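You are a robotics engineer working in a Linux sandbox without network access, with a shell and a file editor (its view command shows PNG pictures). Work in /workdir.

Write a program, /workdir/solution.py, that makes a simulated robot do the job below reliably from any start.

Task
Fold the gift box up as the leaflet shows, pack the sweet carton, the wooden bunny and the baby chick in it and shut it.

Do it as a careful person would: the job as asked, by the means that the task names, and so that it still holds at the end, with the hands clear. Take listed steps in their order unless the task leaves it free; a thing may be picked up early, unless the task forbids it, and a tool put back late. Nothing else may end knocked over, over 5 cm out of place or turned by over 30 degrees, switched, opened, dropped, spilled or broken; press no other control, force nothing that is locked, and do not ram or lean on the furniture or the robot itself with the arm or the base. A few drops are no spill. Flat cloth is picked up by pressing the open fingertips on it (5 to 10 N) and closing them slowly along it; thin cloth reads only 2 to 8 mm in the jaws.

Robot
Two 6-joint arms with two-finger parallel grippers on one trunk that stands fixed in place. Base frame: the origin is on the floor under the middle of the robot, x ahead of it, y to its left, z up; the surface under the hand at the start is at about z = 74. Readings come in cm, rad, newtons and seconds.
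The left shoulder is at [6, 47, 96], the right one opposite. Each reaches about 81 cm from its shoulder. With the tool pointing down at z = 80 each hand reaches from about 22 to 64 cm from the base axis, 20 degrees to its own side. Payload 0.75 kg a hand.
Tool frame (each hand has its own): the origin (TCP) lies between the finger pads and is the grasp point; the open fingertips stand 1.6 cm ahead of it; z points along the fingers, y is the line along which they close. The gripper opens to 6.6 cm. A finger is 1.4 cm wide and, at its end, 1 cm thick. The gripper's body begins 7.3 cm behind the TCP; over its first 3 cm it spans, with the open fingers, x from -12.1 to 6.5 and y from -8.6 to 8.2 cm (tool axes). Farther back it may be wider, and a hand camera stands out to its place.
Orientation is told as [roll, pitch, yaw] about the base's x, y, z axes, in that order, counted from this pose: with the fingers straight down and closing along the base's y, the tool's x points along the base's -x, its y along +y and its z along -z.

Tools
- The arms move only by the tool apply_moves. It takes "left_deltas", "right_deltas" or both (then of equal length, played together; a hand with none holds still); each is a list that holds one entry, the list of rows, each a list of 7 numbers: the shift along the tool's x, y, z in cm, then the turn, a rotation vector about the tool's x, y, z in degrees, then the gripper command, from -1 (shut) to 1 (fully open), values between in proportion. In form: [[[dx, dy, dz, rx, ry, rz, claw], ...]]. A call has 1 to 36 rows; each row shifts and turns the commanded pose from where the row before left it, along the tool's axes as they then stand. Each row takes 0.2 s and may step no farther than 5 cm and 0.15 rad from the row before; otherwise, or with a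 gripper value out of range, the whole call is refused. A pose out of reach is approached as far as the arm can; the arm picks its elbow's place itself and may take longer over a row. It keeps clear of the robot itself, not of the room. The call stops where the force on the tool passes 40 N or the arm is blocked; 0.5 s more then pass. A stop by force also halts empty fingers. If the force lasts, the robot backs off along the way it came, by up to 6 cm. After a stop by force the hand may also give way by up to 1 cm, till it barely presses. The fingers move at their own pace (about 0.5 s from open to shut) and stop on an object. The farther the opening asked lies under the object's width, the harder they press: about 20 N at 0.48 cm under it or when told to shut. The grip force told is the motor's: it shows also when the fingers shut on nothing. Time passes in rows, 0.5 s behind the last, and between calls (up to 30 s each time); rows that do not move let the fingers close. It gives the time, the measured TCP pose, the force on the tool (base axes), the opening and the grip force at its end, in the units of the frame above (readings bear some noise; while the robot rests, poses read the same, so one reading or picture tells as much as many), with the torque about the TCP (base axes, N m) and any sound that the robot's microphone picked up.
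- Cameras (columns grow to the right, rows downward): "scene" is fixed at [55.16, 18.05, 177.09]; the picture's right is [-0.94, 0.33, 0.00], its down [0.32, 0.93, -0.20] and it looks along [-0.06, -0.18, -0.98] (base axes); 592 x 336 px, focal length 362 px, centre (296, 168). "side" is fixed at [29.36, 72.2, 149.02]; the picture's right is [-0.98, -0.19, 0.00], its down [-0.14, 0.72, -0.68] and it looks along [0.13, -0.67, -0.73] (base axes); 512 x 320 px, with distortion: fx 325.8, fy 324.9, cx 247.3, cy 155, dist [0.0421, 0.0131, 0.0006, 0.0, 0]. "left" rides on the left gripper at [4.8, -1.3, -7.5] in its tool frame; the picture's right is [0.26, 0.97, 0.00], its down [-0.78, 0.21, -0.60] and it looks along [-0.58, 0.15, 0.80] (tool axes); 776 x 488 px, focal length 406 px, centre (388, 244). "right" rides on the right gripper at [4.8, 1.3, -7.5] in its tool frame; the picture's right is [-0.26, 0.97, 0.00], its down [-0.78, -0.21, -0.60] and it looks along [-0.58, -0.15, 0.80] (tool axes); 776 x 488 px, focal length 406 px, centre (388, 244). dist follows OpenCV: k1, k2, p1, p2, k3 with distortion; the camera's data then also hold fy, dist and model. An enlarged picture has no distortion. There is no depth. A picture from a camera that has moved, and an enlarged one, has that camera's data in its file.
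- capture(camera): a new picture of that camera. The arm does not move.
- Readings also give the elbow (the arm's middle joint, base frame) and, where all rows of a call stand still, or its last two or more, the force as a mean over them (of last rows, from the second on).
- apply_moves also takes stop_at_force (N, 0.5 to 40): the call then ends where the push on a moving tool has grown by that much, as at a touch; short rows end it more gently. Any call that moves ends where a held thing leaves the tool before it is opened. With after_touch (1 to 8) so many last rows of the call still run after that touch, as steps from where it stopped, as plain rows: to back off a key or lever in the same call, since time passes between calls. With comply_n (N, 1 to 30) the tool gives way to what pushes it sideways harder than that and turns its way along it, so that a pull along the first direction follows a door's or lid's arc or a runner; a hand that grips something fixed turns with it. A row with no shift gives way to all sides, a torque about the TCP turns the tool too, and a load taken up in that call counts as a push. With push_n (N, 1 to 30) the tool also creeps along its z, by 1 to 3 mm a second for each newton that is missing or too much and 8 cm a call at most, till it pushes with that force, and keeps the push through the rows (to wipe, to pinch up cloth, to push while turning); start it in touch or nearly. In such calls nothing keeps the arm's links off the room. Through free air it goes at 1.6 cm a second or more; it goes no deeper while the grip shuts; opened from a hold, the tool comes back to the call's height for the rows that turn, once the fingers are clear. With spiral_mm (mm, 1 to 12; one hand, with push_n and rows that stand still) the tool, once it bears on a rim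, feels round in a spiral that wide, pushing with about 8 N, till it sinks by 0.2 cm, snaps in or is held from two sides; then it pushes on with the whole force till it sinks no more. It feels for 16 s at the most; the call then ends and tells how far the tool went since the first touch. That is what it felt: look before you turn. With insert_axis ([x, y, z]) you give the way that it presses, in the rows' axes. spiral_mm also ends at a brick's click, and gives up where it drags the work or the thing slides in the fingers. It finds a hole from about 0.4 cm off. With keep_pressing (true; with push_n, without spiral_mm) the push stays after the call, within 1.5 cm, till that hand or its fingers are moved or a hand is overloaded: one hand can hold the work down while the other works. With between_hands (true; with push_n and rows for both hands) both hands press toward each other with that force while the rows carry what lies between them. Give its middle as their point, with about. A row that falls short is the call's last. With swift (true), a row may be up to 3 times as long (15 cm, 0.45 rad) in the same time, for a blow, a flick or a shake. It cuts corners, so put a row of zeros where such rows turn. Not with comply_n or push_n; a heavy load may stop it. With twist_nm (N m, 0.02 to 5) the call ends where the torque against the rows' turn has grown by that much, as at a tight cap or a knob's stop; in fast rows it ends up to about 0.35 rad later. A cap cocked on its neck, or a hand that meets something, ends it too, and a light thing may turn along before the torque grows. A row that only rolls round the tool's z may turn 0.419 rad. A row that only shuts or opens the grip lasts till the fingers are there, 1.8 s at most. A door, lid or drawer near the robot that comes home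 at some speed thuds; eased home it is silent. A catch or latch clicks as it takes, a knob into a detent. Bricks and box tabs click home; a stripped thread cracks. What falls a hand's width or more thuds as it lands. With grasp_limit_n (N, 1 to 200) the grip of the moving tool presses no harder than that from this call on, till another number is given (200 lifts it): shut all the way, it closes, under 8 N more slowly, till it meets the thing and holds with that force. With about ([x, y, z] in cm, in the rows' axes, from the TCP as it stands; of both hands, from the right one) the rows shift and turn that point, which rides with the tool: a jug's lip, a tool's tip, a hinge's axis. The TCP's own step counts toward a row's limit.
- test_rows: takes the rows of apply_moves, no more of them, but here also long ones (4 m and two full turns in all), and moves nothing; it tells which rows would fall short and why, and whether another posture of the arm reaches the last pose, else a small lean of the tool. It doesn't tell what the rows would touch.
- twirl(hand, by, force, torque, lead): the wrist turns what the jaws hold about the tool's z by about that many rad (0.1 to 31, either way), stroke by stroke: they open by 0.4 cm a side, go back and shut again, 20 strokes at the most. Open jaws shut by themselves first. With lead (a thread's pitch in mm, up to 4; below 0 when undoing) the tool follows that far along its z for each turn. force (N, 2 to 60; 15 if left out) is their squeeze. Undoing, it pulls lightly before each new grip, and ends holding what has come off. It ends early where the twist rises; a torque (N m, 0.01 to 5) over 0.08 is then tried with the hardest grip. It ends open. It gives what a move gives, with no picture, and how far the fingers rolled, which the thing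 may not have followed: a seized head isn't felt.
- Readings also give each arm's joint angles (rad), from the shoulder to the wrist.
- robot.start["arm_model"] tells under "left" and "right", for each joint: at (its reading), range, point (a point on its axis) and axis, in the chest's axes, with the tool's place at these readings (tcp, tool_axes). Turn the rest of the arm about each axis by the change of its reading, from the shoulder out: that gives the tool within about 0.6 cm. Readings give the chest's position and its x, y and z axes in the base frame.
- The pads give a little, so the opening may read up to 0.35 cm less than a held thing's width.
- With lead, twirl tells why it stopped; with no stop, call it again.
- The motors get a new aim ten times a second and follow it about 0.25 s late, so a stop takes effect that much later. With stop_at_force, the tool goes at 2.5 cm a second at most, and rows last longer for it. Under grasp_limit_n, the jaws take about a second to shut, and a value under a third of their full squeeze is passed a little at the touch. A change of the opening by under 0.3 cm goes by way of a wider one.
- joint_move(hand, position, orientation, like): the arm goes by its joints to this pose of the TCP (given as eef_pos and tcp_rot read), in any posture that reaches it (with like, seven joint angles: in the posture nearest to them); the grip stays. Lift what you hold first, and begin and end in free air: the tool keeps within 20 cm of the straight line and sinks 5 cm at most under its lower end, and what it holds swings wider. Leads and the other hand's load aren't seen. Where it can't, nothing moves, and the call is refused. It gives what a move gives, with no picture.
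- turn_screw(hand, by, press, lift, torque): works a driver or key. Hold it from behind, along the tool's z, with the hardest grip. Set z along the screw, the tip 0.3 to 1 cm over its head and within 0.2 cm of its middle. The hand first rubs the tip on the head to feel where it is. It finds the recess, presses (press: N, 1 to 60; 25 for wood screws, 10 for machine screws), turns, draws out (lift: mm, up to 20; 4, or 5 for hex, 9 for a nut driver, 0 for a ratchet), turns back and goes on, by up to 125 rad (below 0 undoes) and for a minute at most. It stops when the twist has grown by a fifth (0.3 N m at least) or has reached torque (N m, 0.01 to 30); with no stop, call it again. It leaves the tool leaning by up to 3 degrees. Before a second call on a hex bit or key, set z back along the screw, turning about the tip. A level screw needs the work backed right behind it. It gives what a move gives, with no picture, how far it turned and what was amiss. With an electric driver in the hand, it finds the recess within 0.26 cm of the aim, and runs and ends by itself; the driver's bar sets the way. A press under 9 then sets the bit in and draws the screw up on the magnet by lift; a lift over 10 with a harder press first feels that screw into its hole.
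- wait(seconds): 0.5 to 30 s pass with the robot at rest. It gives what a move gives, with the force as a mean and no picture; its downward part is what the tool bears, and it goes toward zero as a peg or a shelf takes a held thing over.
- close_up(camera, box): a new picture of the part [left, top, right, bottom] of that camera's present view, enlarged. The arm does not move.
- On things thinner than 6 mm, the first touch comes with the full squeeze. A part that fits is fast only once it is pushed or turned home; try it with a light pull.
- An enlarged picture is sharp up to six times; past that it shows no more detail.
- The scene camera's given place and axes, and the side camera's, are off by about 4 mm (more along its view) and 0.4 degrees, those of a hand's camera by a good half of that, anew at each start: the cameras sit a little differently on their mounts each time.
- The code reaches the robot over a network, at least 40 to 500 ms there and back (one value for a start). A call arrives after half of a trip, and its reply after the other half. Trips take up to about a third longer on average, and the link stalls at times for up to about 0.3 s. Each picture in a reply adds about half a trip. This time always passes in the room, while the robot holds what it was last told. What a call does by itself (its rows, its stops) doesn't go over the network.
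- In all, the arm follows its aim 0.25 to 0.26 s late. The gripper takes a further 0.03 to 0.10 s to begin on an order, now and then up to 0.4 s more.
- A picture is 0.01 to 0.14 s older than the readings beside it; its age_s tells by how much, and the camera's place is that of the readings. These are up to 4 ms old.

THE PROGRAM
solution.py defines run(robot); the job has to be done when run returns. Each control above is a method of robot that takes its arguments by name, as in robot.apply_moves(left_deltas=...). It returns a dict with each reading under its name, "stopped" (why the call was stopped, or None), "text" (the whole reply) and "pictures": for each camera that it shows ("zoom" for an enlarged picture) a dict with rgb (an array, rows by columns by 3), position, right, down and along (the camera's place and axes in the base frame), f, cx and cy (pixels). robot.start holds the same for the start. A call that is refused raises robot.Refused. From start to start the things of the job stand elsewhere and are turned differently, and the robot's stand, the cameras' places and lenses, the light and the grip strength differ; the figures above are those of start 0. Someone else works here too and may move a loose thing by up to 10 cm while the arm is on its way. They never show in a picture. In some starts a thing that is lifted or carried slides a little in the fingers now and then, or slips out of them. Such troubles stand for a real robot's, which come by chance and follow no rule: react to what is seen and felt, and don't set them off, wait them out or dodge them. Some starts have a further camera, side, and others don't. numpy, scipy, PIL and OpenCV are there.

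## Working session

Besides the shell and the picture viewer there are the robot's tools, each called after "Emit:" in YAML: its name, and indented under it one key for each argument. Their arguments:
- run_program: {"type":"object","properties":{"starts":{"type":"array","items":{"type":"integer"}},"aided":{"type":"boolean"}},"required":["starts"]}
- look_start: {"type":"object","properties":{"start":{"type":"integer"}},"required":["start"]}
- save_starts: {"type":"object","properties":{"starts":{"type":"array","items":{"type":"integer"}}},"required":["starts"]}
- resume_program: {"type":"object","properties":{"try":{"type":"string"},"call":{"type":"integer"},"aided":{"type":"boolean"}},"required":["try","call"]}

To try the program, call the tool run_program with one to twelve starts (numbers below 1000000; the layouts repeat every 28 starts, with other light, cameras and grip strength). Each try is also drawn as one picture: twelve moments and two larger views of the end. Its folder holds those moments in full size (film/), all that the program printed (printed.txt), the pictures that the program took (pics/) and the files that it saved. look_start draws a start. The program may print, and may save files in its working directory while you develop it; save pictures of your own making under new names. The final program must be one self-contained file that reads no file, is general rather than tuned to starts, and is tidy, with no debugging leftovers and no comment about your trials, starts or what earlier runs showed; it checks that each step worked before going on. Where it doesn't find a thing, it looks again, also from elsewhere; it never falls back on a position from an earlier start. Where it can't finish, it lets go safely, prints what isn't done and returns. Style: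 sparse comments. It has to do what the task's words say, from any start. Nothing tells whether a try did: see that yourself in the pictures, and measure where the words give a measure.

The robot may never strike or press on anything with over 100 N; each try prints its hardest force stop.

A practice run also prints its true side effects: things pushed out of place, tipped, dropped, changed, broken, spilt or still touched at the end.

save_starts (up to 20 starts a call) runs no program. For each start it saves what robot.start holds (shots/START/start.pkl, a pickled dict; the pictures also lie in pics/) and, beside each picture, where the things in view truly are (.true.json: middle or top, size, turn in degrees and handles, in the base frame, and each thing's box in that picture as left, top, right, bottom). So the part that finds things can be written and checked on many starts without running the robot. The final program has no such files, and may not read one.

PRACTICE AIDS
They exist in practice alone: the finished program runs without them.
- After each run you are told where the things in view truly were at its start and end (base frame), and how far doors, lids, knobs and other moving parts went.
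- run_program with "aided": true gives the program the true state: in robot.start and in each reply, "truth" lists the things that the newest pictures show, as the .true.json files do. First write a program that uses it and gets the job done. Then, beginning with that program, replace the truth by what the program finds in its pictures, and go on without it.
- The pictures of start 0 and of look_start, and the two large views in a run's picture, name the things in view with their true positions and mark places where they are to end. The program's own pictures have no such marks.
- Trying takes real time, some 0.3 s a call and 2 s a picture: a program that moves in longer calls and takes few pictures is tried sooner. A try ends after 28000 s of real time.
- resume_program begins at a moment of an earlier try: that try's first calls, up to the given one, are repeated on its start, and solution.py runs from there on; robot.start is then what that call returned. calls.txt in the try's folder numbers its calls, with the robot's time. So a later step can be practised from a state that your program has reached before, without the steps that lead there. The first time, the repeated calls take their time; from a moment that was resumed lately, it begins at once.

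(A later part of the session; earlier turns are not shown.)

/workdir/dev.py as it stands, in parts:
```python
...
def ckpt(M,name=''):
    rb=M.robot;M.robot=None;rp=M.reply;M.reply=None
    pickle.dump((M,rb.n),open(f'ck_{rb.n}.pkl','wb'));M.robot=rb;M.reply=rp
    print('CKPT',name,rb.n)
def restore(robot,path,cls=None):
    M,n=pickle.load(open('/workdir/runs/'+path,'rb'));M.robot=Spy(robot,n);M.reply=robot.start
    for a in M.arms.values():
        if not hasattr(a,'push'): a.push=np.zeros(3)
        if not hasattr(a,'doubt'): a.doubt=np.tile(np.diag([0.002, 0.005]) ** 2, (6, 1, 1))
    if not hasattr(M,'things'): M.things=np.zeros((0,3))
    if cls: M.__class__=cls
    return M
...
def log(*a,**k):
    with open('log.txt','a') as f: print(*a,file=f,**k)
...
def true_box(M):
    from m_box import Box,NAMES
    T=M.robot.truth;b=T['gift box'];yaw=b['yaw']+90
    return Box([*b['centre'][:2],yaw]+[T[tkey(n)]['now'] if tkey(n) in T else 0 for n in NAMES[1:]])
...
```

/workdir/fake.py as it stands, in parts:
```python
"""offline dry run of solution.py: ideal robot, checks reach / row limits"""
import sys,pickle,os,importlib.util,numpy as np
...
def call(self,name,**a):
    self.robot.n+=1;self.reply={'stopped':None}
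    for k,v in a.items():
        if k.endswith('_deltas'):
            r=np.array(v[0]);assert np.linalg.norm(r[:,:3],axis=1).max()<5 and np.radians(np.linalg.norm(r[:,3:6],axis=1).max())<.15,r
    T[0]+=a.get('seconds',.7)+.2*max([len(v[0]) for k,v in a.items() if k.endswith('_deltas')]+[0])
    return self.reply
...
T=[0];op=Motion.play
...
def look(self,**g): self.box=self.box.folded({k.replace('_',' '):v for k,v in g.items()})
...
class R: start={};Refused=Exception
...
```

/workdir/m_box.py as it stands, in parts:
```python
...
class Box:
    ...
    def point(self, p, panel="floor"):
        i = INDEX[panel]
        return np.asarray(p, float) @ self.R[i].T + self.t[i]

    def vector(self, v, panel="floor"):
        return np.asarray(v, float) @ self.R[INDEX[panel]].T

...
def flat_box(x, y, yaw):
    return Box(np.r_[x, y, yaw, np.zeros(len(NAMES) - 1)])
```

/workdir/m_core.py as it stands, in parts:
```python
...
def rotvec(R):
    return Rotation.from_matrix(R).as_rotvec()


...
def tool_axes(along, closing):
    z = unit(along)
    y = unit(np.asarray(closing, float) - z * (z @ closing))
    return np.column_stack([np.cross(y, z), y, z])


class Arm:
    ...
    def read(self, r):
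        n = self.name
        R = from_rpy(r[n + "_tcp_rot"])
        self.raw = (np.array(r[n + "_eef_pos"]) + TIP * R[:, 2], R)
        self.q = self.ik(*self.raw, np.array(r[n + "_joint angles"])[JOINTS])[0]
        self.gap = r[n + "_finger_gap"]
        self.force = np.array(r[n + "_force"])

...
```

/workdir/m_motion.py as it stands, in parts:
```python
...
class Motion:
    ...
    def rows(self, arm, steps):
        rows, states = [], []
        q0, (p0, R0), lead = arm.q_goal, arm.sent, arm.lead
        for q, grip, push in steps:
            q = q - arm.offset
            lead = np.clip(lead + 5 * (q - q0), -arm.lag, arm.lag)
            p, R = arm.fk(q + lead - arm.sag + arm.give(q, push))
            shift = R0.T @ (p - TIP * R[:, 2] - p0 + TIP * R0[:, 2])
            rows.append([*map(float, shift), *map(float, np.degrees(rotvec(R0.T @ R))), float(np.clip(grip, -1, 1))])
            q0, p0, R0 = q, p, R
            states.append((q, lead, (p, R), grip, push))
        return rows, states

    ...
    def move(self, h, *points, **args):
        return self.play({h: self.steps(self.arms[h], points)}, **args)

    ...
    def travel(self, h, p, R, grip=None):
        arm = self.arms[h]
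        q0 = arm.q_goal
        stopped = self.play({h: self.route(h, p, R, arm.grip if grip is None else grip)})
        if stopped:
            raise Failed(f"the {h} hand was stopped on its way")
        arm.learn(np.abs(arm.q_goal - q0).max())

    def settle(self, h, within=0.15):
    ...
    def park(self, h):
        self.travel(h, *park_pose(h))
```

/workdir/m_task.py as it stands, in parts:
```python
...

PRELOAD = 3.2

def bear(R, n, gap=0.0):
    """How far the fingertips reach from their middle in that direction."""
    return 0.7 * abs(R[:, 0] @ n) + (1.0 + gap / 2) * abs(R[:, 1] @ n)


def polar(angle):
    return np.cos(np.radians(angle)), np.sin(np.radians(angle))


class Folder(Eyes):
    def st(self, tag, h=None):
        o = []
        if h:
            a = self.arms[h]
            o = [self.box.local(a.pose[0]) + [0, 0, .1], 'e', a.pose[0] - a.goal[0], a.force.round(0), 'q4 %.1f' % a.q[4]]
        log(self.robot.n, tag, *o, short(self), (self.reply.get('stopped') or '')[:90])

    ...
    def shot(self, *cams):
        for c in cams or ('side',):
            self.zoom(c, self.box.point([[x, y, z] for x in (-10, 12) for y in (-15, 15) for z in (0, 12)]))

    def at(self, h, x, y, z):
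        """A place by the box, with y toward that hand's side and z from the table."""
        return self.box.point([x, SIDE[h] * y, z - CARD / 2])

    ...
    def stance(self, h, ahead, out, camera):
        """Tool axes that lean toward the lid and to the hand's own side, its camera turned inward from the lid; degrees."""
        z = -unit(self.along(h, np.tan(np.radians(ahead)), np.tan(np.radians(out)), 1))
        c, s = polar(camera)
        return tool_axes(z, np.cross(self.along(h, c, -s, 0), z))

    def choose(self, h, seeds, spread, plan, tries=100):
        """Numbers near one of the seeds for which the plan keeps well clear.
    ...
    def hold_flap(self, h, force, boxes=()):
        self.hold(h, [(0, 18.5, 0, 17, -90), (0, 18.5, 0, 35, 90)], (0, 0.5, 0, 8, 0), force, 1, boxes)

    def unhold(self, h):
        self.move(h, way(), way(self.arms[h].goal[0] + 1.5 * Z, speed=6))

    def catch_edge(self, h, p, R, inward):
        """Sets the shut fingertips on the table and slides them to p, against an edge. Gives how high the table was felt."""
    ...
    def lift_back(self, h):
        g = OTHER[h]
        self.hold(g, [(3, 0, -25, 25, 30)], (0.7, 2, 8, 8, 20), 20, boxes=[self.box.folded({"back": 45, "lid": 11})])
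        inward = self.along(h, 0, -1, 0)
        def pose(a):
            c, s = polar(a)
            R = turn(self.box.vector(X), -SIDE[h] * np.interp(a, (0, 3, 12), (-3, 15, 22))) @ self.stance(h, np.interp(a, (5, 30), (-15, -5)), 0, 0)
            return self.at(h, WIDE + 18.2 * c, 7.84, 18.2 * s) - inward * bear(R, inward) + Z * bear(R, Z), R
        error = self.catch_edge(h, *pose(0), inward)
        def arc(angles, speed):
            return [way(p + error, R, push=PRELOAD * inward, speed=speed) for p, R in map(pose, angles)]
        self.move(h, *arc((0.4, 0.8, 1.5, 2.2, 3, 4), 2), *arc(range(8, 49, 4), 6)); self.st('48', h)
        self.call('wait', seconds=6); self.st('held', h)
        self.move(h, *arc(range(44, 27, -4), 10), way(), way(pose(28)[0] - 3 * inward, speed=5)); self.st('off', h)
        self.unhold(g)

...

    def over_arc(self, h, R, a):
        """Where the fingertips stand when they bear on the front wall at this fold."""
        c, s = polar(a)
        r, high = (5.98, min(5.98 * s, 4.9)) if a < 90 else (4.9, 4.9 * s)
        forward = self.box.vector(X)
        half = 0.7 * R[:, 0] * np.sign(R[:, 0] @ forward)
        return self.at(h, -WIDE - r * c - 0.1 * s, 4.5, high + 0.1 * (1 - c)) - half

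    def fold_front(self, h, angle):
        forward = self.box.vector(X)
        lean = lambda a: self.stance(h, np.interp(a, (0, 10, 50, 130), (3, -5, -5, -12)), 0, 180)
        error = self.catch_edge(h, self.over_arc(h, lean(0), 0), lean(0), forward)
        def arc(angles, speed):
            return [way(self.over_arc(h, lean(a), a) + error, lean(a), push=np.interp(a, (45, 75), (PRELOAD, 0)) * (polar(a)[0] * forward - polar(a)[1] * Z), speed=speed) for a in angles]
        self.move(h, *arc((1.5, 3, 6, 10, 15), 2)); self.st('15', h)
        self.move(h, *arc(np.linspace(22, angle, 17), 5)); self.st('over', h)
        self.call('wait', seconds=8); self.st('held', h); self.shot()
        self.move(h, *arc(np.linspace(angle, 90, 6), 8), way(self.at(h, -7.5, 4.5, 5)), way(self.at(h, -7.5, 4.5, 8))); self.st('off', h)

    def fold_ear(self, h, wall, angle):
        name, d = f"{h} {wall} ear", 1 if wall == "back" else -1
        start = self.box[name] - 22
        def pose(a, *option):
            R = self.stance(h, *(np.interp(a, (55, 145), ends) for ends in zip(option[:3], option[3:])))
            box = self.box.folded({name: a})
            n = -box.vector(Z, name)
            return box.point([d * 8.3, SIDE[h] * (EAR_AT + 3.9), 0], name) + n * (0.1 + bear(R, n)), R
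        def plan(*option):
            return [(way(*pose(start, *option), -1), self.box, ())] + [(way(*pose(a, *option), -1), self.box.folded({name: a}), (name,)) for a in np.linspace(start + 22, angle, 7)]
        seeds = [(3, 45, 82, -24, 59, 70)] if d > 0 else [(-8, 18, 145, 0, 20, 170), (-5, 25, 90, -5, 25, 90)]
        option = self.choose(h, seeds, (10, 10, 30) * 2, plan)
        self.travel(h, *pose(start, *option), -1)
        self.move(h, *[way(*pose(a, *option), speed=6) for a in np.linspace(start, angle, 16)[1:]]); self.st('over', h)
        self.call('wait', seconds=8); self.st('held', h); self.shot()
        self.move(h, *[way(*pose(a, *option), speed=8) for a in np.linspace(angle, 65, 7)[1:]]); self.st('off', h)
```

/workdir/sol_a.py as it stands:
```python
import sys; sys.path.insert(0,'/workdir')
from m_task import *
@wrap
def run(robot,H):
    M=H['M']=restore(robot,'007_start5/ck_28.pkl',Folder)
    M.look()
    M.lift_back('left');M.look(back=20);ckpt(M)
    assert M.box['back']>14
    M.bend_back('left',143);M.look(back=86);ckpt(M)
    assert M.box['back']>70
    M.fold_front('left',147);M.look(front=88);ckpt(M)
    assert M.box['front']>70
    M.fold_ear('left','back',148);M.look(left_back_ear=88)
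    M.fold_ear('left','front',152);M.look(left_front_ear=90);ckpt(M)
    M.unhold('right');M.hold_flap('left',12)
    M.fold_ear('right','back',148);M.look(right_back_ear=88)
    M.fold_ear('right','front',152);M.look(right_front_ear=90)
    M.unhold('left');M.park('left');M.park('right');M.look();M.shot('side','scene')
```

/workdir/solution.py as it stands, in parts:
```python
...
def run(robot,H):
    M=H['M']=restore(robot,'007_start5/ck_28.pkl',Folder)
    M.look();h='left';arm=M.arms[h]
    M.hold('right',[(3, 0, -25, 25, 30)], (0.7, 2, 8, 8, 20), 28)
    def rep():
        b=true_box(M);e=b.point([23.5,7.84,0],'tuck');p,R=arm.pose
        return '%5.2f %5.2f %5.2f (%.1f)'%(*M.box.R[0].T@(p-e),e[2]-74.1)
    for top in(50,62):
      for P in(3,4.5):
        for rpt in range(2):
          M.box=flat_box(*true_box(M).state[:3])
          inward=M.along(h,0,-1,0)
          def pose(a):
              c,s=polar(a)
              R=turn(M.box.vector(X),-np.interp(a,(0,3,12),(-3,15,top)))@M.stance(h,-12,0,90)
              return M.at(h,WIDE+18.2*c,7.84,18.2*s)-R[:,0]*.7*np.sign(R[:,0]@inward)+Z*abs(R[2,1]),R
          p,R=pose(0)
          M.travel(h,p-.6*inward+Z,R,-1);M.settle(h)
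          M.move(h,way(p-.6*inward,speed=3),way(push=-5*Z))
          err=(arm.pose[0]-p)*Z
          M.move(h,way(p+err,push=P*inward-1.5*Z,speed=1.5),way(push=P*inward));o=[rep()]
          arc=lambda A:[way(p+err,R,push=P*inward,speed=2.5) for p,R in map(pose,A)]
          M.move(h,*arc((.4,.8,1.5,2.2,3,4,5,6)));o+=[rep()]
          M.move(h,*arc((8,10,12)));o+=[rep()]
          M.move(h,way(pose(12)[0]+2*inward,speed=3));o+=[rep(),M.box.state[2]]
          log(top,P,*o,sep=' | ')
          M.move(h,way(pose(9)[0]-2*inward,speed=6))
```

```bash
cd /workdir && python - <<'E'
s=open('solution.py').read()
s=s.replace("for top in(50,62):","for top,inner in((55,0),(35,1)):").replace("for rpt in range(2)","for rpt in range(3)")
s=s.replace("""(-3,15,top)))@M.stance(h,-12,0,90)""","""(3 if inner else -3,15,top)))@M.stance(h,-12,0,0)""")
s=s.replace("""-R[:,0]*.7*np.sign(R[:,0]@inward)+Z*abs(R[2,1]),R""","""+R[:,1]*(3.3 if inner else -1)*np.sign(R[:,1]@inward)+Z*.7*abs(R[2,0]),R""")
s=s.replace("M.travel(h,p-.6*inward+Z,R,-1)","M.travel(h,p-.6*inward+Z,R,1 if inner else -1)")
s=s.replace("        return '%5.2f","        p=p-R[:,1]*(3.3 if inner else -1)*np.sign(R[:,1]@inward)\n        return '%5.2f")
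s=s.replace("arc((8,10,12))","arc((8,10,12,14))").replace("pose(12)[0]+2*inward","pose(14)[0]+(0 if inner else 2)*inward").replace("(0,3,12)","(0,3,14)")
s=s.replace("way(pose(9)[0]-2*inward,speed=6))","way(pose(12)[0]-2.5*inward,speed=6),way(pose(12)[0]-5*inward))")
open('solution.py','w').write(s)
E
python fake.py 2>&1 | sed -n '1,9p;$p'
```

```text
   chose right [  3.   0. -25.  25.  30.] room 1.3 score 1.3
29 r 21 clr 3.0 q4 0.44..1.35 dq 0.09 [ 1.1  0.9  1.3 -0.3  0.5  0.8] [ 3.  -0.   1.8]
30 r 4 clr 1.8 q4 0.42..0.43 dq 0.01 [ 1.1  0.9  1.3 -0.3  0.4  0.9] [ 3.  -0.   0.6]
31 l 16 clr 3.2 q4 1.05..1.40 dq 0.12 [ 0.6  1.   1.  -0.3  1.   0.7] [23.5  9.4  1.1]
32 l 3 clr 2.2 q4 1.04..1.05 dq 0.01 [ 0.6  1.   1.  -0.3  1.   0.7] [23.5  9.4  0.1]
33 l 3 clr 2.2 q4 1.04..1.05 dq 0.02 [ 0.6  1.   0.9 -0.3  1.   0.7] [23.5  8.8  0.1]
34 l 8 clr 2.4 q4 0.63..1.00 dq 0.12 [0.4 0.8 1.3 0.4 0.6 0.2] [23.5  8.7  1.5]
35 l 8 clr 1.3 q4 0.61..0.77 dq 0.14 [ 0.3  0.9  1.5  1.4  0.8 -0.7] [23.   8.4  3.6]
36 l 4 clr 1.3 q4 0.75..0.77 dq 0.01 [ 0.3  0.9  1.5  1.4  0.7 -0.6] [23.   6.4  3.6]
time [176.20000000000007]
```

Emit:
resume_program:
  try: "007_start5"
  call: 28
  aided: true

```text
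start 5: the program ran to its end; ended at 241 s after 99 calls; force stops 0; side effects: gift box is still touched; picture: runs/024_start5/film.png
truly, at the start (base frame, cm): gift box middle [34.9, 8.1, 74.1], turned -87.0 degrees; sweet carton middle [54.2, -16.2, 75.5], turned -12.0 degrees; gift box inside top [35.3, 8.1, 74.2], turned -87.0 degrees; wooden bunny middle [52.9, -24.3, 75.3], turned -102.0 degrees; baby chick middle [50.8, -32.0, 76.1], turned -12.0 degrees; gift box right inner wall middle [35.8, -10.4, 74.1], turned to 0.0 degrees (shut 90.0, open 0.0); gift box right wall top middle [35.6, -7.2, 74.1], turned to 0.0 degrees (shut 90.0, open 0.0); gift box right outer wall middle [35.5, -4.0, 74.1], turned to -0.0 degrees (shut 90.0, open 0.0); gift tray middle [52.5, -24.0, 74.5], turned -12.0 degrees; gift box right back ear middle [43.6, -2.7, 74.1], turned to 0.0 degrees (shut 90.0, open 0.0); gift box right front ear middle [27.2, -3.5, 74.1], turned to -0.0 degrees (shut 90.0, open 0.0); gift box front wall middle [26.6, 7.7, 74.1], turned to 0.0 degrees (shut 90.0, open 0.0); gift box right lid wing middle [52.1, -1.6, 74.1], turned to 0.0 degrees (shut 90.0, open 0.0); gift box left front ear middle [26.2, 18.9, 74.1], turned to -0.0 degrees (shut 90.0, open 0.0); gift box left outer wall middle [34.3, 20.2, 74.1], turned to -0.0 degrees (shut 90.0, open 0.0); gift box back wall middle [43.2, 8.5, 74.1], turned to -0.0 degrees (shut 90.0, open 0.0)
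truly, at the end (base frame, cm): gift box middle [34.9, 8.0, 74.1], turned -90.0 degrees; sweet carton middle [54.2, -16.2, 75.5], turned -12.0 degrees; gift box inside top [35.3, 8.0, 74.2], turned -90.0 degrees; wooden bunny middle [52.9, -24.3, 75.3], turned -102.0 degrees; baby chick middle [50.8, -32.0, 76.1], turned -12.0 degrees; gift box back wall middle [43.2, 7.9, 74.1], turned to 0.0 degrees (shut 90.0, open 0.0); gift box left lid wing middle [51.6, 18.4, 74.2], turned to 1.0 degrees (shut 90.0, open 0.0); gift box front wall middle [26.6, 8.0, 74.1], turned to 0.1 degrees (shut 90.0, open 0.0); gift box right outer wall middle [34.8, -4.1, 74.1], turned to 0.1 degrees (shut 90.0, open 0.0); gift box right back ear middle [43.0, -3.2, 74.1], turned to 0.2 degrees (shut 90.0, open 0.0); gift box left outer wall middle [34.9, 20.1, 74.1], turned to 0.0 degrees (shut 90.0, open 0.0); gift box left back ear middle [43.1, 19.1, 74.1], turned to 0.1 degrees (shut 90.0, open 0.0); gift box tuck flap middle [59.4, 7.9, 74.1], turned to 0.1 degrees (shut 90.0, open 0.0); gift box lid middle [51.5, 7.9, 74.1], turned to 0.1 degrees (shut 90.0, open 0.0); gift box right wall top middle [34.8, -7.4, 74.1], turned to -0.0 degrees (shut 90.0, open 0.0); gift box left front ear middle [26.7, 19.2, 74.1], turned to 0.0 degrees (shut 90.0, open 0.0)
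truly, parts that move: gift box right inner wall turns from 90 (shut) to 0 (open) degrees: 0 at the start, 0 to 0 on the way, 0 at the end; gift box right wall top turns from 90 (shut) to 0 (open) degrees: 0 at the start, 0 to 0 on the way, -0 at the end; gift box right outer wall turns from 90 (shut) to 0 (open) degrees: -0 at the start, -0 to 0.1 on the way, 0.1 at the end; gift box right back ear turns from 90 (shut) to 0 (open) degrees: 0 at the start, 0 to 0.2 on the way, 0.2 at the end; gift box right front ear turns from 90 (shut) to 0 (open) degrees: -0 at the start, -0 to -0 on the way, 0 at the end; gift box front wall turns from 90 (shut) to 0 (open) degrees: 0 at the start, 0 to 0.1 on the way, 0.1 at the end; gift box right lid wing turns from 90 (shut) to 0 (open) degrees: 0 at the start, 0 to 0 on the way, 0 at the end; gift box left front ear turns from 90 (shut) to 0 (open) degrees: -0 at the start, -0 to -0 on the way, 0 at the end
CKPT end 127
```

```bash
cd /workdir && ./lg
```

```text
/workdir/runs/024_start5
   chose right [  3.   0. -25.  25.  30.] room 1.3 score 1.3
32 hold [3.14 0.15 0.79] e [0.13 0.16 0.06] [ 4.  5. 27.] q4 0.4 F-0 B0 L-0 T? l:e0,0 s0,-0,0 w? r:e0,0 s0,-0,? w? [34.9, 8.1, 74.1] 3 t0 
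55 | 3 | -0.37 -0.43  0.16 (0.1) | -0.27 -0.47  0.16 (2.0) | -1.34 -1.08  4.76 (0.0) | -0.64 -1.78  4.66 (0.0) | 3.0
55 | 3 | -0.01 -0.14  0.12 (0.0) |  0.06 -0.15  0.24 (1.9) | -1.05 -0.66  4.62 (0.1) | -0.43 -1.98  4.48 (0.1) | 2.0
55 | 3 | -0.16 -0.20  0.08 (0.1) | -0.12 -0.20  0.13 (1.9) | -0.21 -0.16 -0.04 (4.5) |  0.60 -0.77 -0.33 (4.5) | 2.0
55 | 4.5 | -0.08 -0.35  0.08 (0.1) | -0.09 -0.41  0.15 (1.9) | -0.14 -0.46 -0.16 (4.7) |  0.52 -1.06 -0.44 (4.6) | 2.0
55 | 4.5 | -0.46 -0.13  0.09 (0.0) | -0.35 -0.21  0.08 (2.0) | -0.34 -0.17 -0.14 (4.7) |  0.39 -0.67 -0.28 (4.4) | 2.0
55 | 4.5 | -0.14 -0.37  0.10 (0.1) | -0.08 -0.43  0.13 (1.9) | -0.08 -0.48 -0.09 (4.6) |  0.64 -1.10 -0.44 (4.6) | 1.0
35 | 3 | -0.13 -0.38  0.13 (0.1) | -0.69 -1.05  2.07 (0.1) | -1.06 -0.85  4.55 (0.0) | -0.57  0.32  4.46 (0.0) | 1.0
35 | 3 | -0.25 -0.00  0.17 (0.1) | -0.72 -0.63  2.17 (0.0) | -1.09 -0.47  4.65 (0.0) | -0.59  0.64  4.58 (0.0) | 1.0
35 | 3 | -0.03 -0.03  0.16 (0.0) | -0.76 -1.21  2.30 (0.0) | -1.32 -1.02  4.76 (0.0) | -0.67  0.22  4.67 (0.0) | 0.0
35 | 4.5 | -0.10 -0.07  0.15 (0.0) | -1.06 -1.68  2.25 (0.0) | -1.61 -1.54  4.81 (0.0) | -0.61  0.22  4.73 (0.0) | 0.0
35 | 4.5 | -0.01 -0.15  0.16 (0.0) | -0.93 -1.84  2.50 (0.0) | -1.25 -1.49  4.98 (0.0) | -0.33  0.34  4.83 (0.0) | 0.0
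35 | 4.5 | -0.11 -0.22  0.19 (0.0) | -0.86 -1.70  2.25 (0.0) | -1.31 -1.48  4.82 (0.0) | -0.44  0.32  4.67 (0.0) | 0.0
10:42:53
```

```bash
cd /workdir
python - <<'E'
s=open('m_task.py').read()
s=s.replace("PRELOAD = 3.2","PRELOAD = 4.5")
s=s.replace("""(0.7, 2, 8, 8, 20), 20, boxes""","""(0.7, 2, 8, 8, 20), 26, boxes""")
s=s.replace("np.interp(a, (0, 3, 12), (-3, 15, 22))) @ self.stance(h, np.interp(a, (5, 30), (-15, -5)), 0, 0)","np.interp(a, (0, 3, 12), (-3, 15, 33))) @ self.stance(h, -12, 0, 0)")
s=s.replace("""return self.at(h, WIDE + 18.2 * c, 7.84, 18.2 * s) - inward * bear(R, inward) + Z * bear(R, Z), R""","""return on_edge(self.at(h, WIDE + 18.2 * c, 7.84, 18.2 * s), R, inward), R""")
s=s.replace('''def polar(angle):''','''def on_edge(p, R, inward):
    """The fingertips' place when the lower rim of a finger's back lies at p."""
    return p - R[:, 1] * np.sign(R[:, 1] @ inward) + Z * 0.7 * abs(R[2, 0])


def polar(angle):''')
a=s.index("    def over_arc");b=s.index("    def fold_ear")
s=s[:a]+'''    def fold_front(self, h, angle):
        forward = self.box.vector(X)
        def pose(a):
            c, s = polar(a)
            R = self.stance(h, np.interp(a, (0, 12, 50, 130), (3, -10, -10, -15)), 0, 90)
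            r, high = (5.98, min(5.98 * s, 4.9)) if a < 90 else (4.9, 4.9 * s)
            return on_edge(self.at(h, -WIDE - r * c - 0.1 * s, 4.5, high + 0.1 * (1 - c)), R, forward), R
        error = self.catch_edge(h, *pose(0), forward)
        def arc(angles, speed):
            return [way(pose(a)[0] + error, pose(a)[1], push=np.interp(a, (30, 70), (PRELOAD, 0)) * (polar(a)[0] * forward - polar(a)[1] * Z), speed=speed) for a in angles]
        self.move(h, *arc((1.5, 3, 6, 10, 15), 2)); self.st('15', h)
        self.move(h, *arc(np.linspace(22, angle, 17), 5)); self.st('over', h)
        self.call('wait', seconds=8); self.st('held', h); self.shot()
        self.move(h, *arc(np.linspace(angle, 90, 6), 8), way(self.at(h, -7.8, 4.5, 5)), way(self.at(h, -7.8, 4.5, 8))); self.st('off', h)

'''+s[b:]
open('m_task.py','w').write(s)
E
cp sol_a.py solution.py; python fake.py 2>&1 | sed -n '14,34p'
```

```text
    op(self,plans,**a)
    ~~^^^^^^^^^^^^^^^^
  File "/workdir/m_motion.py", line 67, in play
    r = self.call("apply_moves", **{h + "_deltas": [rows[i:i + 36]] for h, (rows, _) in plans.items()}, **args)
  File "/workdir/fake.py", line 10, in call
    r=np.array(v[0]);assert np.linalg.norm(r[:,:3],axis=1).max()<5 and np.radians(np.linalg.norm(r[:,3:6],axis=1).max())<.15,r
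                            ^^^^^^^^^^^^^^^^^^^^^^^^^^^^^^^^^^^^^^^^^^^^^^^^^^^^^^^^^^^^^^^^^^^^^^^^^^^^^^^^^^^^^^^^^^^^^^^^
AssertionError: [[-4.66  2.77 -3.4  -4.16 -6.22 -0.43 -1.  ]
 [-0.7   0.33 -1.44 -0.2   0.01 -0.17 -1.  ]
 [-0.2   0.07 -0.58  0.09  0.21 -0.04 -1.  ]]

CKPT end 37
time [27.700000000000003]
```

```bash
cd /workdir && python - <<'E'
s=open('m_motion.py').read()
s=s.replace("""            shift = R0.T @ (p - TIP * R[:, 2] - p0 + TIP * R0[:, 2])
            rows.append([*map(float, shift), *map(float, np.degrees(rotvec(R0.T @ R))), float(np.clip(grip, -1, 1))])
""","""            shift, v = R0.T @ (p - TIP * R[:, 2] - p0) + TIP * Z, rotvec(R0.T @ R)
            shift, v = shift / max(1, np.linalg.norm(shift) / 4.95), v / max(1, np.linalg.norm(v) / 0.148)
            R = R0 @ rot(v)
            p = p0 + R0 @ (shift - TIP * Z) + TIP * R[:, 2]
            rows.append([*map(float, shift), *map(float, np.degrees(v)), float(np.clip(grip, -1, 1))])
""")
open('m_motion.py','w').write(s)
E
python fake.py 2>&1 | sed -n '14,34p'
```

```text
   chose left [ 0. 35.  0.] room 1.0 score 1.0
40 l 4 clr 2.8 q4 0.81..0.95 dq 0.12 [ 0.3  1.   1.2  0.6  0.9 -0. ] [23.9 11.   1.6]
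41 l 33 clr 2.8 q4 0.39..1.00 dq 0.11 [ 0.9  0.1  2.3  1.   0.4 -0. ] [-10.1   5.6  10.3]
43 l 18 clr 5.0 q4 0.44..0.96 dq 0.08 [0.4 0.3 1.7 0.6 1.  0.1] [12.  11.  17.3]
CKPT  43
44 l 24 clr 0.5 q4 0.73..1.28 dq 0.09 [ 1.1  0.5  1.9 -0.   0.7 -0.4] [-12.9   4.5   1. ]
45 l 3 clr -0.5 q4 0.71..0.72 dq 0.01 [ 1.1  0.5  1.9 -0.   0.7 -0.4] [-12.9   4.5  -0. ]
46 l 3 clr -0.5 q4 0.71..0.71 dq 0.01 [ 1.1  0.5  1.9 -0.   0.7 -0.4] [-12.3   4.5  -0. ]
47 l 6 clr -0.5 q4 0.65..0.70 dq 0.14 [ 1.2  0.5  2.  -0.4  0.6 -0. ] [-12.1   4.5   1.3]
48 l 17 clr 0.3 q4 0.67..0.74 dq 0.02 [ 1.1  0.5  1.9 -0.5  0.7 -0.2] [-2.3  4.5  2.5]
50 l 9 clr 2.0 q4 0.68..0.82 dq 0.04 [ 1.2  0.4  1.9 -0.4  0.8 -0.1] [-7.8  4.5  7.9]
CKPT  50
   chose left [  3.  45.  82. -24.  59.  70.] room 0.9 score 0.9
51 l 18 clr 3.3 q4 0.78..0.97 dq 0.18 [ 0.3  0.6  2.   1.2  0.8 -2. ] [ 8.2 12.   2.8]
52 l 15 clr 1.5 q4 0.72..0.86 dq 0.15 [ 0.6  0.6  2.3  2.2  0.9 -2.7] [2.6 6.1 3.1]
54 l 6 clr 1.9 q4 0.71..0.83 dq 0.18 [ 0.4  0.5  2.2  1.5  0.7 -2.2] [ 2.5 11.4  3.2]
   chose left [ -6.2  19.7 150.    0.2  18.5 170. ] room 0.7 score 0.7
       0.7lfrontear S0.20 | 2.3 S0.22 | 2.9 S0.25 | 2.7 S0.28 | 1.7 | 0.8lwing | 1.0 | 1.0front
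55 l 18 clr 1.1 q4 0.20..0.79 dq 0.16 [ 0.9  0.3  2.4  0.6  0.2 -2.3] [-7.8 12.1  2.9]
56 l 15 clr 1.7 q4 0.21..0.49 dq 0.04 [ 0.8  0.4  2.   0.4  0.5 -2.5] [-2.7  5.9  3. ]
58 l 6 clr 3.3 q4 0.32..0.48 dq 0.05 [ 0.7  0.3  2.2  0.5  0.3 -2.4] [-2.4 11.5  3.1]
```

```bash
cd /workdir && cat runs/012_start5/solution.py | head -60; cat runs/012_start5/log.txt | head -30 | cut -c1-170; cat lay.py
```

```text
import sys; sys.path.insert(0,'/workdir')
from m_cal import *
from dev import *
@wrap
def run(robot,H):
    M=H['M']=restore(robot,'007_start5/ck_28.pkl');L,R=M.arms['left'],M.arms['right'];B=M.box
    e=Ex(M);P,A,st=e.P,e.A,e.st
    M.picture('scene')
    RH=A([0.15,-.35,-.92],[-1,0.2,0])
    l=np.radians(6);Rr=A([0,-np.sin(l),-np.cos(l)],[-1,0,0])
    M.move(left=[(P(0,6,12),RH,-1)],right=[(P(0,-23,12),Rr,-1)])
    M.move(left=[(P(0,6,1.5),RH)],right=[(P(0,-23,3),Rr)],speed=10)
    M.move(left=[(P(0,6,.4),RH),way(push=-12*Z)],speed=3)
    E='right inner','right top','right outer'
    M.move(right=[(P(0,-22.7,1.2),Rr)],speed=10)
    M.move(right=[(P(0,-22.7,.1),Rr),way(push=-4*Z)],speed=3);st('down',*E);ckpt(M)
    M.move(right=[way(P(0,-22.3,.1),push=B.vector([0,4,-2]))],speed=3);st('in',*E,h='r')
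    for t in (0,2,4,8,16,24,32,40,48,56,64):
        c,s=np.cos(np.radians(t)),np.sin(np.radians(t))
        M.move(right=[way(P(0,-15.3-6.1*c-.95,.1+6.1*s),push=B.vector([0,4*c,-4*s]))],speed=3);st(f'arc{t}',*E,h='r')
    M.move(right=[way(P(0,-23.5,5))],speed=5);st('off',*E)
    M.call('wait',seconds=5);st('wait',*E,h='r');ckpt(M)
    if M.robot.truth['gift box right top'.replace('top','wall top')]['now']<5: return
    for t in (90,110,130,150):
        pts=[way(P(0,-23,2.5))]+[way(P(0,-15.3-4.5*np.cos(a)-1*np.sin(a),4.5*np.sin(a)+.15)) for a in np.radians(np.arange(40,t+1,10))]
        M.move(right=pts,speed=6);st(f'push{t}',*E,h='r')
        M.move(right=[way(P(0,-15,8)),way(P(0,-23.5,8))],speed=10);st('off',*E,h='r')
    M.call('wait',seconds=10);st('wait',*E,h='r')
34 down L [-0.22  5.76  0.42] [-1.  3. 16.] R [  0.09 -22.43   0.21] [-2. -2.  9.] right inner=-0 right top=-0 right outer=-0 box[34.9, 8.0, 74.1] 3 t0 
35 in R [  0.08 -22.36   0.21] [-5. -9.  6.] right inner=-0 right top=-0 right outer=-0 box[34.9, 8.0, 74.1] 3 t0 
36 arc0 R [  0.08 -22.35   0.21] [-2. -8.  6.] right inner=-0 right top=-0 right outer=-0 box[34.9, 8.0, 74.1] 3 t0 
37 arc2 R [  0.08 -22.32   0.22] [-0. -4.  0.] right inner=0 right top=0 right outer=0 box[34.9, 8.0, 74.1] 3 t0 
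38 arc4 R [  0.1  -22.34   0.3 ] [ 0. -3. -2.] right inner=0 right top=0 right outer=0 box[34.9, 8.0, 74.1] 3 t0 
39 arc8 R [  0.11 -22.35   0.7 ] [-1. -5. -1.] right inner=2 right top=2 right outer=0 box[34.9, 8.0, 74.1] 3 t0 
40 arc16 R [  0.1  -22.2    1.54] [-0. -5. -2.] right inner=6 right top=6 right outer=0 box[34.9, 8.0, 74.1] 3 t0 
41 arc24 R [  0.1  -21.95   2.35] [ 0. -5. -2.] right inner=10 right top=10 right outer=-0 box[34.9, 8.0, 74.1] 3 t0 
42 arc32 R [  0.13 -21.69   3.  ] [-0. -5. -0.] right inner=14 right top=14 right outer=-0 box[34.9, 8.0, 74.1] 3 t0 
43 arc40 R [  0.13 -21.17   3.84] [-1. -5. -0.] right inner=22 right top=15 right outer=-0 box[35.0, 8.0, 74.1] 3 t0 
44 arc48 R [  0.16 -20.63   4.48] [-0. -5.  1.] right inner=31 right top=15 right outer=-0 box[35.0, 8.0, 74.1] 3 t0 
45 arc56 R [  0.18 -19.54   5.38] [-1. -5.  2.] right inner=45 right top=14 right outer=-0 box[35.0, 8.0, 74.1] 3 t0 
46 arc64 R [  0.19 -18.97   5.5 ] [-2. -6.  2.] right inner=54 right top=12 right outer=-0 box[35.0, 8.0, 74.1] 3 t0 
47 off L [-0.23  5.76  0.42] [-1.  3. 18.] R [  0.11 -23.43   4.9 ] [ 3.  3. -1.] right inner=24 right top=0 right outer=0 box[35.0, 8.0, 74.1] 3 t0 
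48 wait R [  0.07 -23.51   4.91] [ 2.  3. -2.] right inner=24 right top=0 right outer=0 box[35.0, 8.0, 74.1] 3 t0 
from lib0 import *
import pickle
ims=[]
for s in range(28):
    S=pickle.load(open(f'shots/{s}/start.pkl','rb'));c={k:(np.array(v) if isinstance(v,list) else v) for k,v in S['pictures']['scene'].items()}
    im=rect(c,(0,0),0,(10,78),(-48,48),2.6).copy();T=truth(s)
    b=T['gift box'];t=T.get('gift tray')
    for x in(17,33): cv2.line(im,(0,int((78-x)*2.6)),(250,int((78-x)*2.6)),(0,255,255),1)
    cv2.line(im,(125,0),(125,200),(0,255,255),1)
    cv2.putText(im,str(s),(2,14),0,.5,(255,255,0),2);ims.append(im)
    print(s,b['centre'][:2],b['yaw']+90,t and (t['centre'][:2],t['yaw']),'side' in S['pictures'],np.round(c['position']))
save('a',tile(ims,6))
```

```bash
cd /workdir && python lay.py | cut -c1-100
```

```text
0 [36.9, 21.0] -6.0 ([50.5, -17.6], -46.0) True [ 55.  18. 177.]
1 [32.3, 12.7] -12.0 ([39.1, -25.0], -67.0) True [  4.  16. 210.]
2 [28.3, 2.4] -25.0 ([34.7, -30.3], -64.0) True [ 11. -27. 169.]
3 [32.3, 2.9] -15.0 None True [ 46.   2. 176.]
4 [36.9, 14.2] -1.0 None True [ 31.  33. 176.]
5 [34.9, 8.1] 3.0 ([52.5, -24.0], -12.0) True [ 53.  22. 207.]
6 [26.1, 3.2] -4.0 None True [-10. -38. 207.]
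7 [37.9, 15.8] -8.0 ([48.5, -30.1], 90.0) True [ 35.  25. 176.]
8 [25.9, 2.6] -20.0 ([42.1, -23.9], 135.0) True [ -1. -12. 169.]
9 [35.7, 10.9] -17.0 None True [ 50.   2. 213.]
10 [30.8, 11.4] 31.0 ([39.4, -29.1], -10.0) True [ -2.  -1. 210.]
11 [31.2, 9.9] -9.0 ([33.9, -26.4], -173.0) True [ 17. -28. 172.]
12 [38.0, 19.7] 5.0 None True [ 12.  33. 205.]
13 [33.5, 16.0] 14.0 None True [ 62.  10. 213.]
14 [28.5, 5.3] -22.0 ([44.5, -24.5], 20.0) True [  4.  -3. 170.]
15 [30.1, 15.3] 16.0 None True [ 17.  -4. 170.]
16 [33.9, 8.1] -23.0 None True [ 54.  22. 210.]
17 [32.6, 5.6] 20.0 None True [ 11. -25. 172.]
18 [25.2, 8.6] -27.0 ([35.4, -24.8], -73.0) True [  8. -20. 168.]
19 [33.7, 10.3] 22.0 ([47.7, -23.1], -167.0) True [  4.  11. 207.]
20 [25.9, 13.3] -10.0 ([39.9, -19.5], 93.0) True [ -5. -19. 203.]
21 [33.1, 17.9] -10.0 ([43.0, -15.3], -123.0) True [ 10.  49. 206.]
22 [38.1, 10.8] 7.0 ([40.9, -30.1], -16.0) True [ 25.  27. 174.]
23 [37.1, 17.2] 8.0 None True [ 23.  26. 173.]
24 [36.8, 11.9] -24.0 ([50.2, -21.0], -98.0) True [ 24.  14. 176.]
25 [35.7, 19.3] 24.0 ([39.7, -26.6], 113.0) True [ 51.  21. 178.]
26 [33.0, 20.3] -11.0 ([45.8, -15.6], 95.0) True [ 28.  32. 171.]
27 [24.3, 15.5] 9.0 ([51.6, -28.3], 114.0) True [ 14.   6. 179.]
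```

View /workdir/v/a.png

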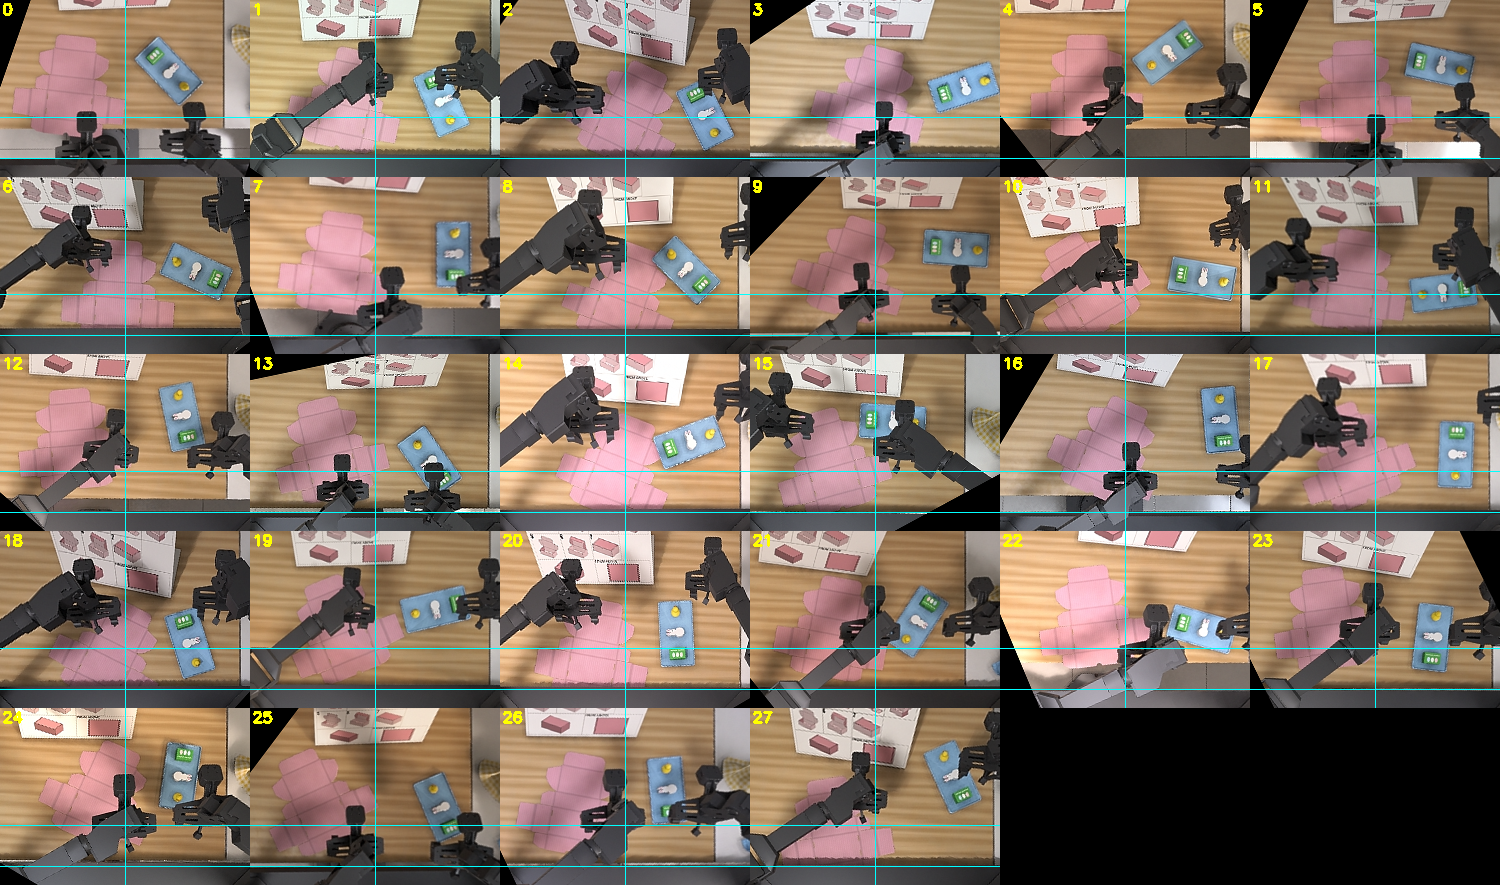

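```bash
cd /workdir && cat > solution.py <<'E'
import sys; sys.path.insert(0,'/workdir')
from m_task import *
@wrap
def run(robot,H):
    M=H['M']=restore(robot,'007_start5/ck_28.pkl',Folder)
    M.look();h='left';arm=M.arms[h]
    for N,tgt in((8,(34.9,16,3)),(8,(34.9,16,28)),(14,(34.9,16,3)),(8,(36,22,-25)),(8,(36,15,0)),(5,(34,22,35))):
        M.box=flat_box(*true_box(M).state[:3])
        R=M.stance(h,0,0,0);p=M.at(h,0,0,CARD)
        M.travel(h,p+1.2*Z,R,1);M.settle(h)
        M.move(h,way(p,speed=4),way(push=-N*Z))
        s0=M.box.state[:3];p0,R0=arm.pose;f0=arm.force
        pts=[]
        for t in np.linspace(0,1,9)[1:]:
            b=flat_box(*(s0+(np.array(tgt)-s0)*t));pts.append(way(b.point([0,0,.1]),b.R[0]@M.box.R[0].T@R,push=-N*Z,speed=4))
        M.move(h,*pts);p1,R1=arm.pose
        log(N,tgt,'box',true_box(M).state[:3],'hand',p1[:2],'turned %.1f'%np.degrees(rotvec(R1@R0.T)[2]),f0,arm.force,M.reply['left_moment'])
        M.unhold(h)
    M.park(h)
E
python fake.py 2>&1 | tail -3
```

```text
CKPT end 31
time [9.100000000000001]
```

Emit:
resume_program:
  try: "007_start5"
  call: 28
  aided: true

```text
start 5: the program ran to its end; ended at 113 s after 32 calls; force stops 0; side effects: none; picture: runs/025_start5/film.png
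truly, at the start (base frame, cm): gift box middle [34.9, 8.1, 74.1], turned -87.0 degrees; sweet carton middle [54.2, -16.2, 75.5], turned -12.0 degrees; gift box inside top [35.3, 8.1, 74.2], turned -87.0 degrees; wooden bunny middle [52.9, -24.3, 75.3], turned -102.0 degrees; baby chick middle [50.8, -32.0, 76.1], turned -12.0 degrees; gift box right inner wall middle [35.8, -10.4, 74.1], turned to 0.0 degrees (shut 90.0, open 0.0); gift box right wall top middle [35.6, -7.2, 74.1], turned to 0.0 degrees (shut 90.0, open 0.0); gift box right outer wall middle [35.5, -4.0, 74.1], turned to -0.0 degrees (shut 90.0, open 0.0); gift tray middle [52.5, -24.0, 74.5], turned -12.0 degrees; gift box right back ear middle [43.6, -2.7, 74.1], turned to 0.0 degrees (shut 90.0, open 0.0); gift box right front ear middle [27.2, -3.5, 74.1], turned to -0.0 degrees (shut 90.0, open 0.0); gift box front wall middle [26.6, 7.7, 74.1], turned to 0.0 degrees (shut 90.0, open 0.0); gift box right lid wing middle [52.1, -1.6, 74.1], turned to 0.0 degrees (shut 90.0, open 0.0); gift box left front ear middle [26.2, 18.9, 74.1], turned to -0.0 degrees (shut 90.0, open 0.0); gift box left outer wall middle [34.3, 20.2, 74.1], turned to -0.0 degrees (shut 90.0, open 0.0); gift box back wall middle [43.2, 8.5, 74.1], turned to -0.0 degrees (shut 90.0, open 0.0)
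truly, at the end (base frame, cm): gift box middle [35.3, 18.1, 74.1], turned -92.0 degrees; sweet carton middle [54.2, -16.2, 75.5], turned -12.0 degrees; gift box inside top [35.7, 18.1, 74.2], turned -92.0 degrees; wooden bunny middle [52.9, -24.3, 75.3], turned -102.0 degrees; baby chick middle [50.8, -32.0, 76.1], turned -12.0 degrees; gift box left inner wall middle [36.0, 36.6, 74.1], turned to 0.0 degrees (shut 90.0, open 0.0); gift box left wall top middle [35.9, 33.4, 74.1], turned to 0.0 degrees (shut 90.0, open 0.0); blue t-shirt middle [36.0, -68.8, 76.3]; gift box left front ear middle [27.5, 29.6, 74.1], turned to 0.0 degrees (shut 90.0, open 0.0); gift box left outer wall middle [35.7, 30.2, 74.1], turned to 0.0 degrees (shut 90.0, open 0.0); gift box left back ear middle [43.9, 29.0, 74.1], turned to 0.0 degrees (shut 90.0, open 0.0); gift box front wall middle [27.0, 18.4, 74.1], turned to 0.2 degrees (shut 90.0, open 0.0); gift box left lid wing middle [52.4, 28.0, 74.1], turned to 0.1 degrees (shut 90.0, open 0.0); checked napkin middle [56.5, -65.1, 75.5]; gift box back wall middle [43.7, 17.8, 74.1], turned to -0.0 degrees (shut 90.0, open 0.0)
truly, parts that move: gift box right inner wall turns from 90 (shut) to 0 (open) degrees: 0 at the start, 0 to 0 on the way, 0 at the end; gift box right wall top turns from 90 (shut) to 0 (open) degrees: 0 at the start, 0 to 0 on the way, 0 at the end; gift box right outer wall turns from 90 (shut) to 0 (open) degrees: -0 at the start, -0 to 0.1 on the way, 0 at the end; gift box right back ear turns from 90 (shut) to 0 (open) degrees: 0 at the start, 0 to 0.4 on the way, 0.4 at the end; gift box right front ear turns from 90 (shut) to 0 (open) degrees: -0 at the start, -0 to -0 on the way, 0 at the end;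 gift box front wall turns from 90 (shut) to 0 (open) degrees: 0 at the start, 0 to 0.2 on the way, 0.2 at the end; gift box right lid wing turns from 90 (shut) to 0 (open) degrees: 0 at the start, 0 to 0 on the way, 0 at the end; gift box left front ear turns from 90 (shut) to 0 (open) degrees: -0 at the start, -0 to -0 on the way, 0 at the end
CKPT end 60
```

```bash
cd /workdir && ./lg
```

```text
/workdir/runs/025_start5
8 (34.9, 16, 3) box [34.7 11.7  0. ] hand [34.49 15.62] turned -0.7 [-2.8  2.2 11.9] [ 1.2 -4.9  2.5] [0.16, 0.03, 0.09]
8 (34.9, 16, 28) box [33.7 14.1  1. ] hand [34.68 15.64] turned 27.4 [ 0.   1.  14.2] [ 2.4 -3.8  1.5] [0.08, -0.06, -0.04]
14 (34.9, 16, 3) box [33.8 14.8  1. ] hand [33.99 15.41] turned 1.8 [ 1.8  0.5 16.3] [ 0.  -4.7  2. ] [0.18, 0.0, 0.08]
8 (36, 22, -25) box [36.2 19.3 -6. ] hand [35.6  21.71] turned -26.5 [ 0.1 -0.3  8.7] [-0.5 -3.3  3.4] [0.14, -0.03, 0.08]
8 (36, 15, 0) box [36.7 16.9 -4. ] hand [36.36 15.75] turned 6.4 [ 0.1 -0.7 13.2] [-3.1  7.  10.9] [-0.35, -0.01, 0.0]
5 (34, 22, 35) box [35.3 18.1 -2. ] hand [33.97 22.01] turned 38.6 [-0.6  0.5  9.7] [ 2.3 -2.6 -1. ] [0.05, 0.02, -0.12]
10:47:07
```

```bash
cd /workdir
python - <<'E'
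s=open('m_task.py').read()
b=s.index("    def fold_front")
s=s[:b]+'''    def carry(self, h, x, y, yaw):
        """Moves the box by its standing tuck flap."""
        start, end = self.box.state[:3], np.array([x, y, yaw])
        def placed(t):
            return Box(np.r_[start + (end - start) * t, self.box.state[3:]])
        def pose(box, out, aside, back=0.0):
            c, s = polar(out)
            R = tool_axes(box.vector([-c, -SIDE[h] * s, 0], "tuck"), box.vector([0, 0, SIDE[h]], "tuck"))
            return box.point([TUCK_AT + 1.0, SIDE[h] * aside, 0], "tuck") - back * R[:, 2], R
        option = self.choose(h, [(15, 3), (40, 4.5)], (12, 1), lambda *o: [(way(*pose(placed(t), *o), 0), placed(t), ("tuck", "lid")) for t in (0, 1)])
        self.travel(h, *pose(self.box, *option, 7), 1)
        self.move(h, way(*pose(self.box, *option), speed=8), way(grip=-1), way(), way(), way()); self.st('pinched', h)
        path = [pose(placed(t), *option) for t in np.linspace(0, 1, 7)]
        self.move(h, *[way(p + 3 * Z, R, speed=6) for p, R in path], way(), way()); self.st('carried', h)
        self.move(h, way(*path[-1], speed=4), way(), way(grip=1), way(), way(), way(*pose(placed(1), *option, 7), speed=8)); self.st('off', h)
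        self.box = placed(1)

'''+s[b:]
s=s.replace("(3, -10, -10, -15)","(3, -5, -8, -15)")
open('m_task.py','w').write(s)
s=open('sol_a.py').read()
s=s.replace("    M.fold_front(","    M.unhold('right');M.park('right');M.carry('left',39.5,10,0);M.look();ckpt(M);M.hold_flap('right',14)\n    M.fold_front(")
open('solution.py','w').write(s)
E
python fake.py 2>&1 | sed -n '18,40p;$p'
```

```text
CKPT  43
44 r 3 clr 2.4 q4 0.59..0.62 dq 0.02 [0.8 0.6 1.8 0.4 0.6 2. ] [ -0.  -18.5   1.8]
45 r 18 clr 5.0 q4 0.67..1.42 dq 0.16 [-0.1 -0.4  2.1  0.   1.4 -0.4] [ -8.2 -55.4  25.9]
   chose left [15.  3.] room 1.5 score 1.5
46 l 20 clr 5.0 q4 1.03..1.57 dq 0.16 [0.7 0.4 1.3 0.2 1.4 2.3] [ 7.   4.8 24.2]
47 l 9 clr 5.0 q4 1.18..1.33 dq 0.04 [0.7 0.5 1.4 0.2 1.2 2.3] [ 6.6  3.  17.4]
48 l 11 clr 5.0 q4 1.21..1.37 dq 0.03 [0.6 0.5 1.1 0.2 1.4 2.2] [11.3  4.6 20.4]
49 l 13 clr 5.0 q4 1.29..1.48 dq 0.04 [0.6 0.5 1.1 0.2 1.5 2.2] [11.9  6.3 24.2]
CKPT  49
   chose right [  0.   18.5   0.   17.  -90. ] room 1.5 score 1.5
50 r 19 clr 3.6 q4 0.69..1.37 dq 0.16 [0.8 0.7 1.6 0.4 0.7 2.1] [ -0.  -18.5   1.5]
51 r 4 clr 2.4 q4 0.67..0.68 dq 0.01 [0.8 0.7 1.6 0.4 0.7 2.1] [ -0.  -18.5   0.3]
53 l 37 clr 1.4 q4 0.74..2.05 dq 0.19 [ 1.   0.5  1.9 -0.   0.7 -0.6] [-12.9   4.5   1. ]
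54 l 3 clr 1.4 q4 0.71..0.72 dq 0.01 [ 1.   0.5  1.9 -0.   0.7 -0.6] [-12.9   4.5  -0. ]
55 l 3 clr 1.7 q4 0.71..0.72 dq 0.01 [ 1.   0.5  1.9 -0.   0.7 -0.6] [-12.3   4.5  -0. ]
56 l 6 clr 0.7 q4 0.65..0.71 dq 0.07 [ 1.1  0.5  2.  -0.2  0.6 -0.4] [-12.1   4.5   1.4]
57 l 17 clr 1.1 q4 0.64..0.72 dq 0.02 [ 0.9  0.5  1.8 -0.4  0.6 -0.4] [-2.3  4.5  2.5]
59 l 9 clr 3.9 q4 0.64..0.79 dq 0.04 [ 1.   0.4  1.9 -0.3  0.8 -0.4] [-7.8  4.5  7.9]
CKPT  59
   chose left [  3.  45.  82. -24.  59.  70.] room 0.9 score 0.9
60 l 17 clr 3.3 q4 0.81..1.10 dq 0.16 [ 0.3  0.7  1.7  1.   0.9 -1.9] [ 8.2 12.   2.8]
61 l 15 clr 1.5 q4 0.78..0.90 dq 0.12 [ 0.4  0.7  2.1  1.9  0.8 -2.5] [2.6 6.1 3.1]
63 l 6 clr 1.9 q4 0.78..0.83 dq 0.15 [ 0.3  0.6  2.   1.2  0.8 -2.1] [ 2.5 11.4  3.2]
time [208.30000000000007]
```

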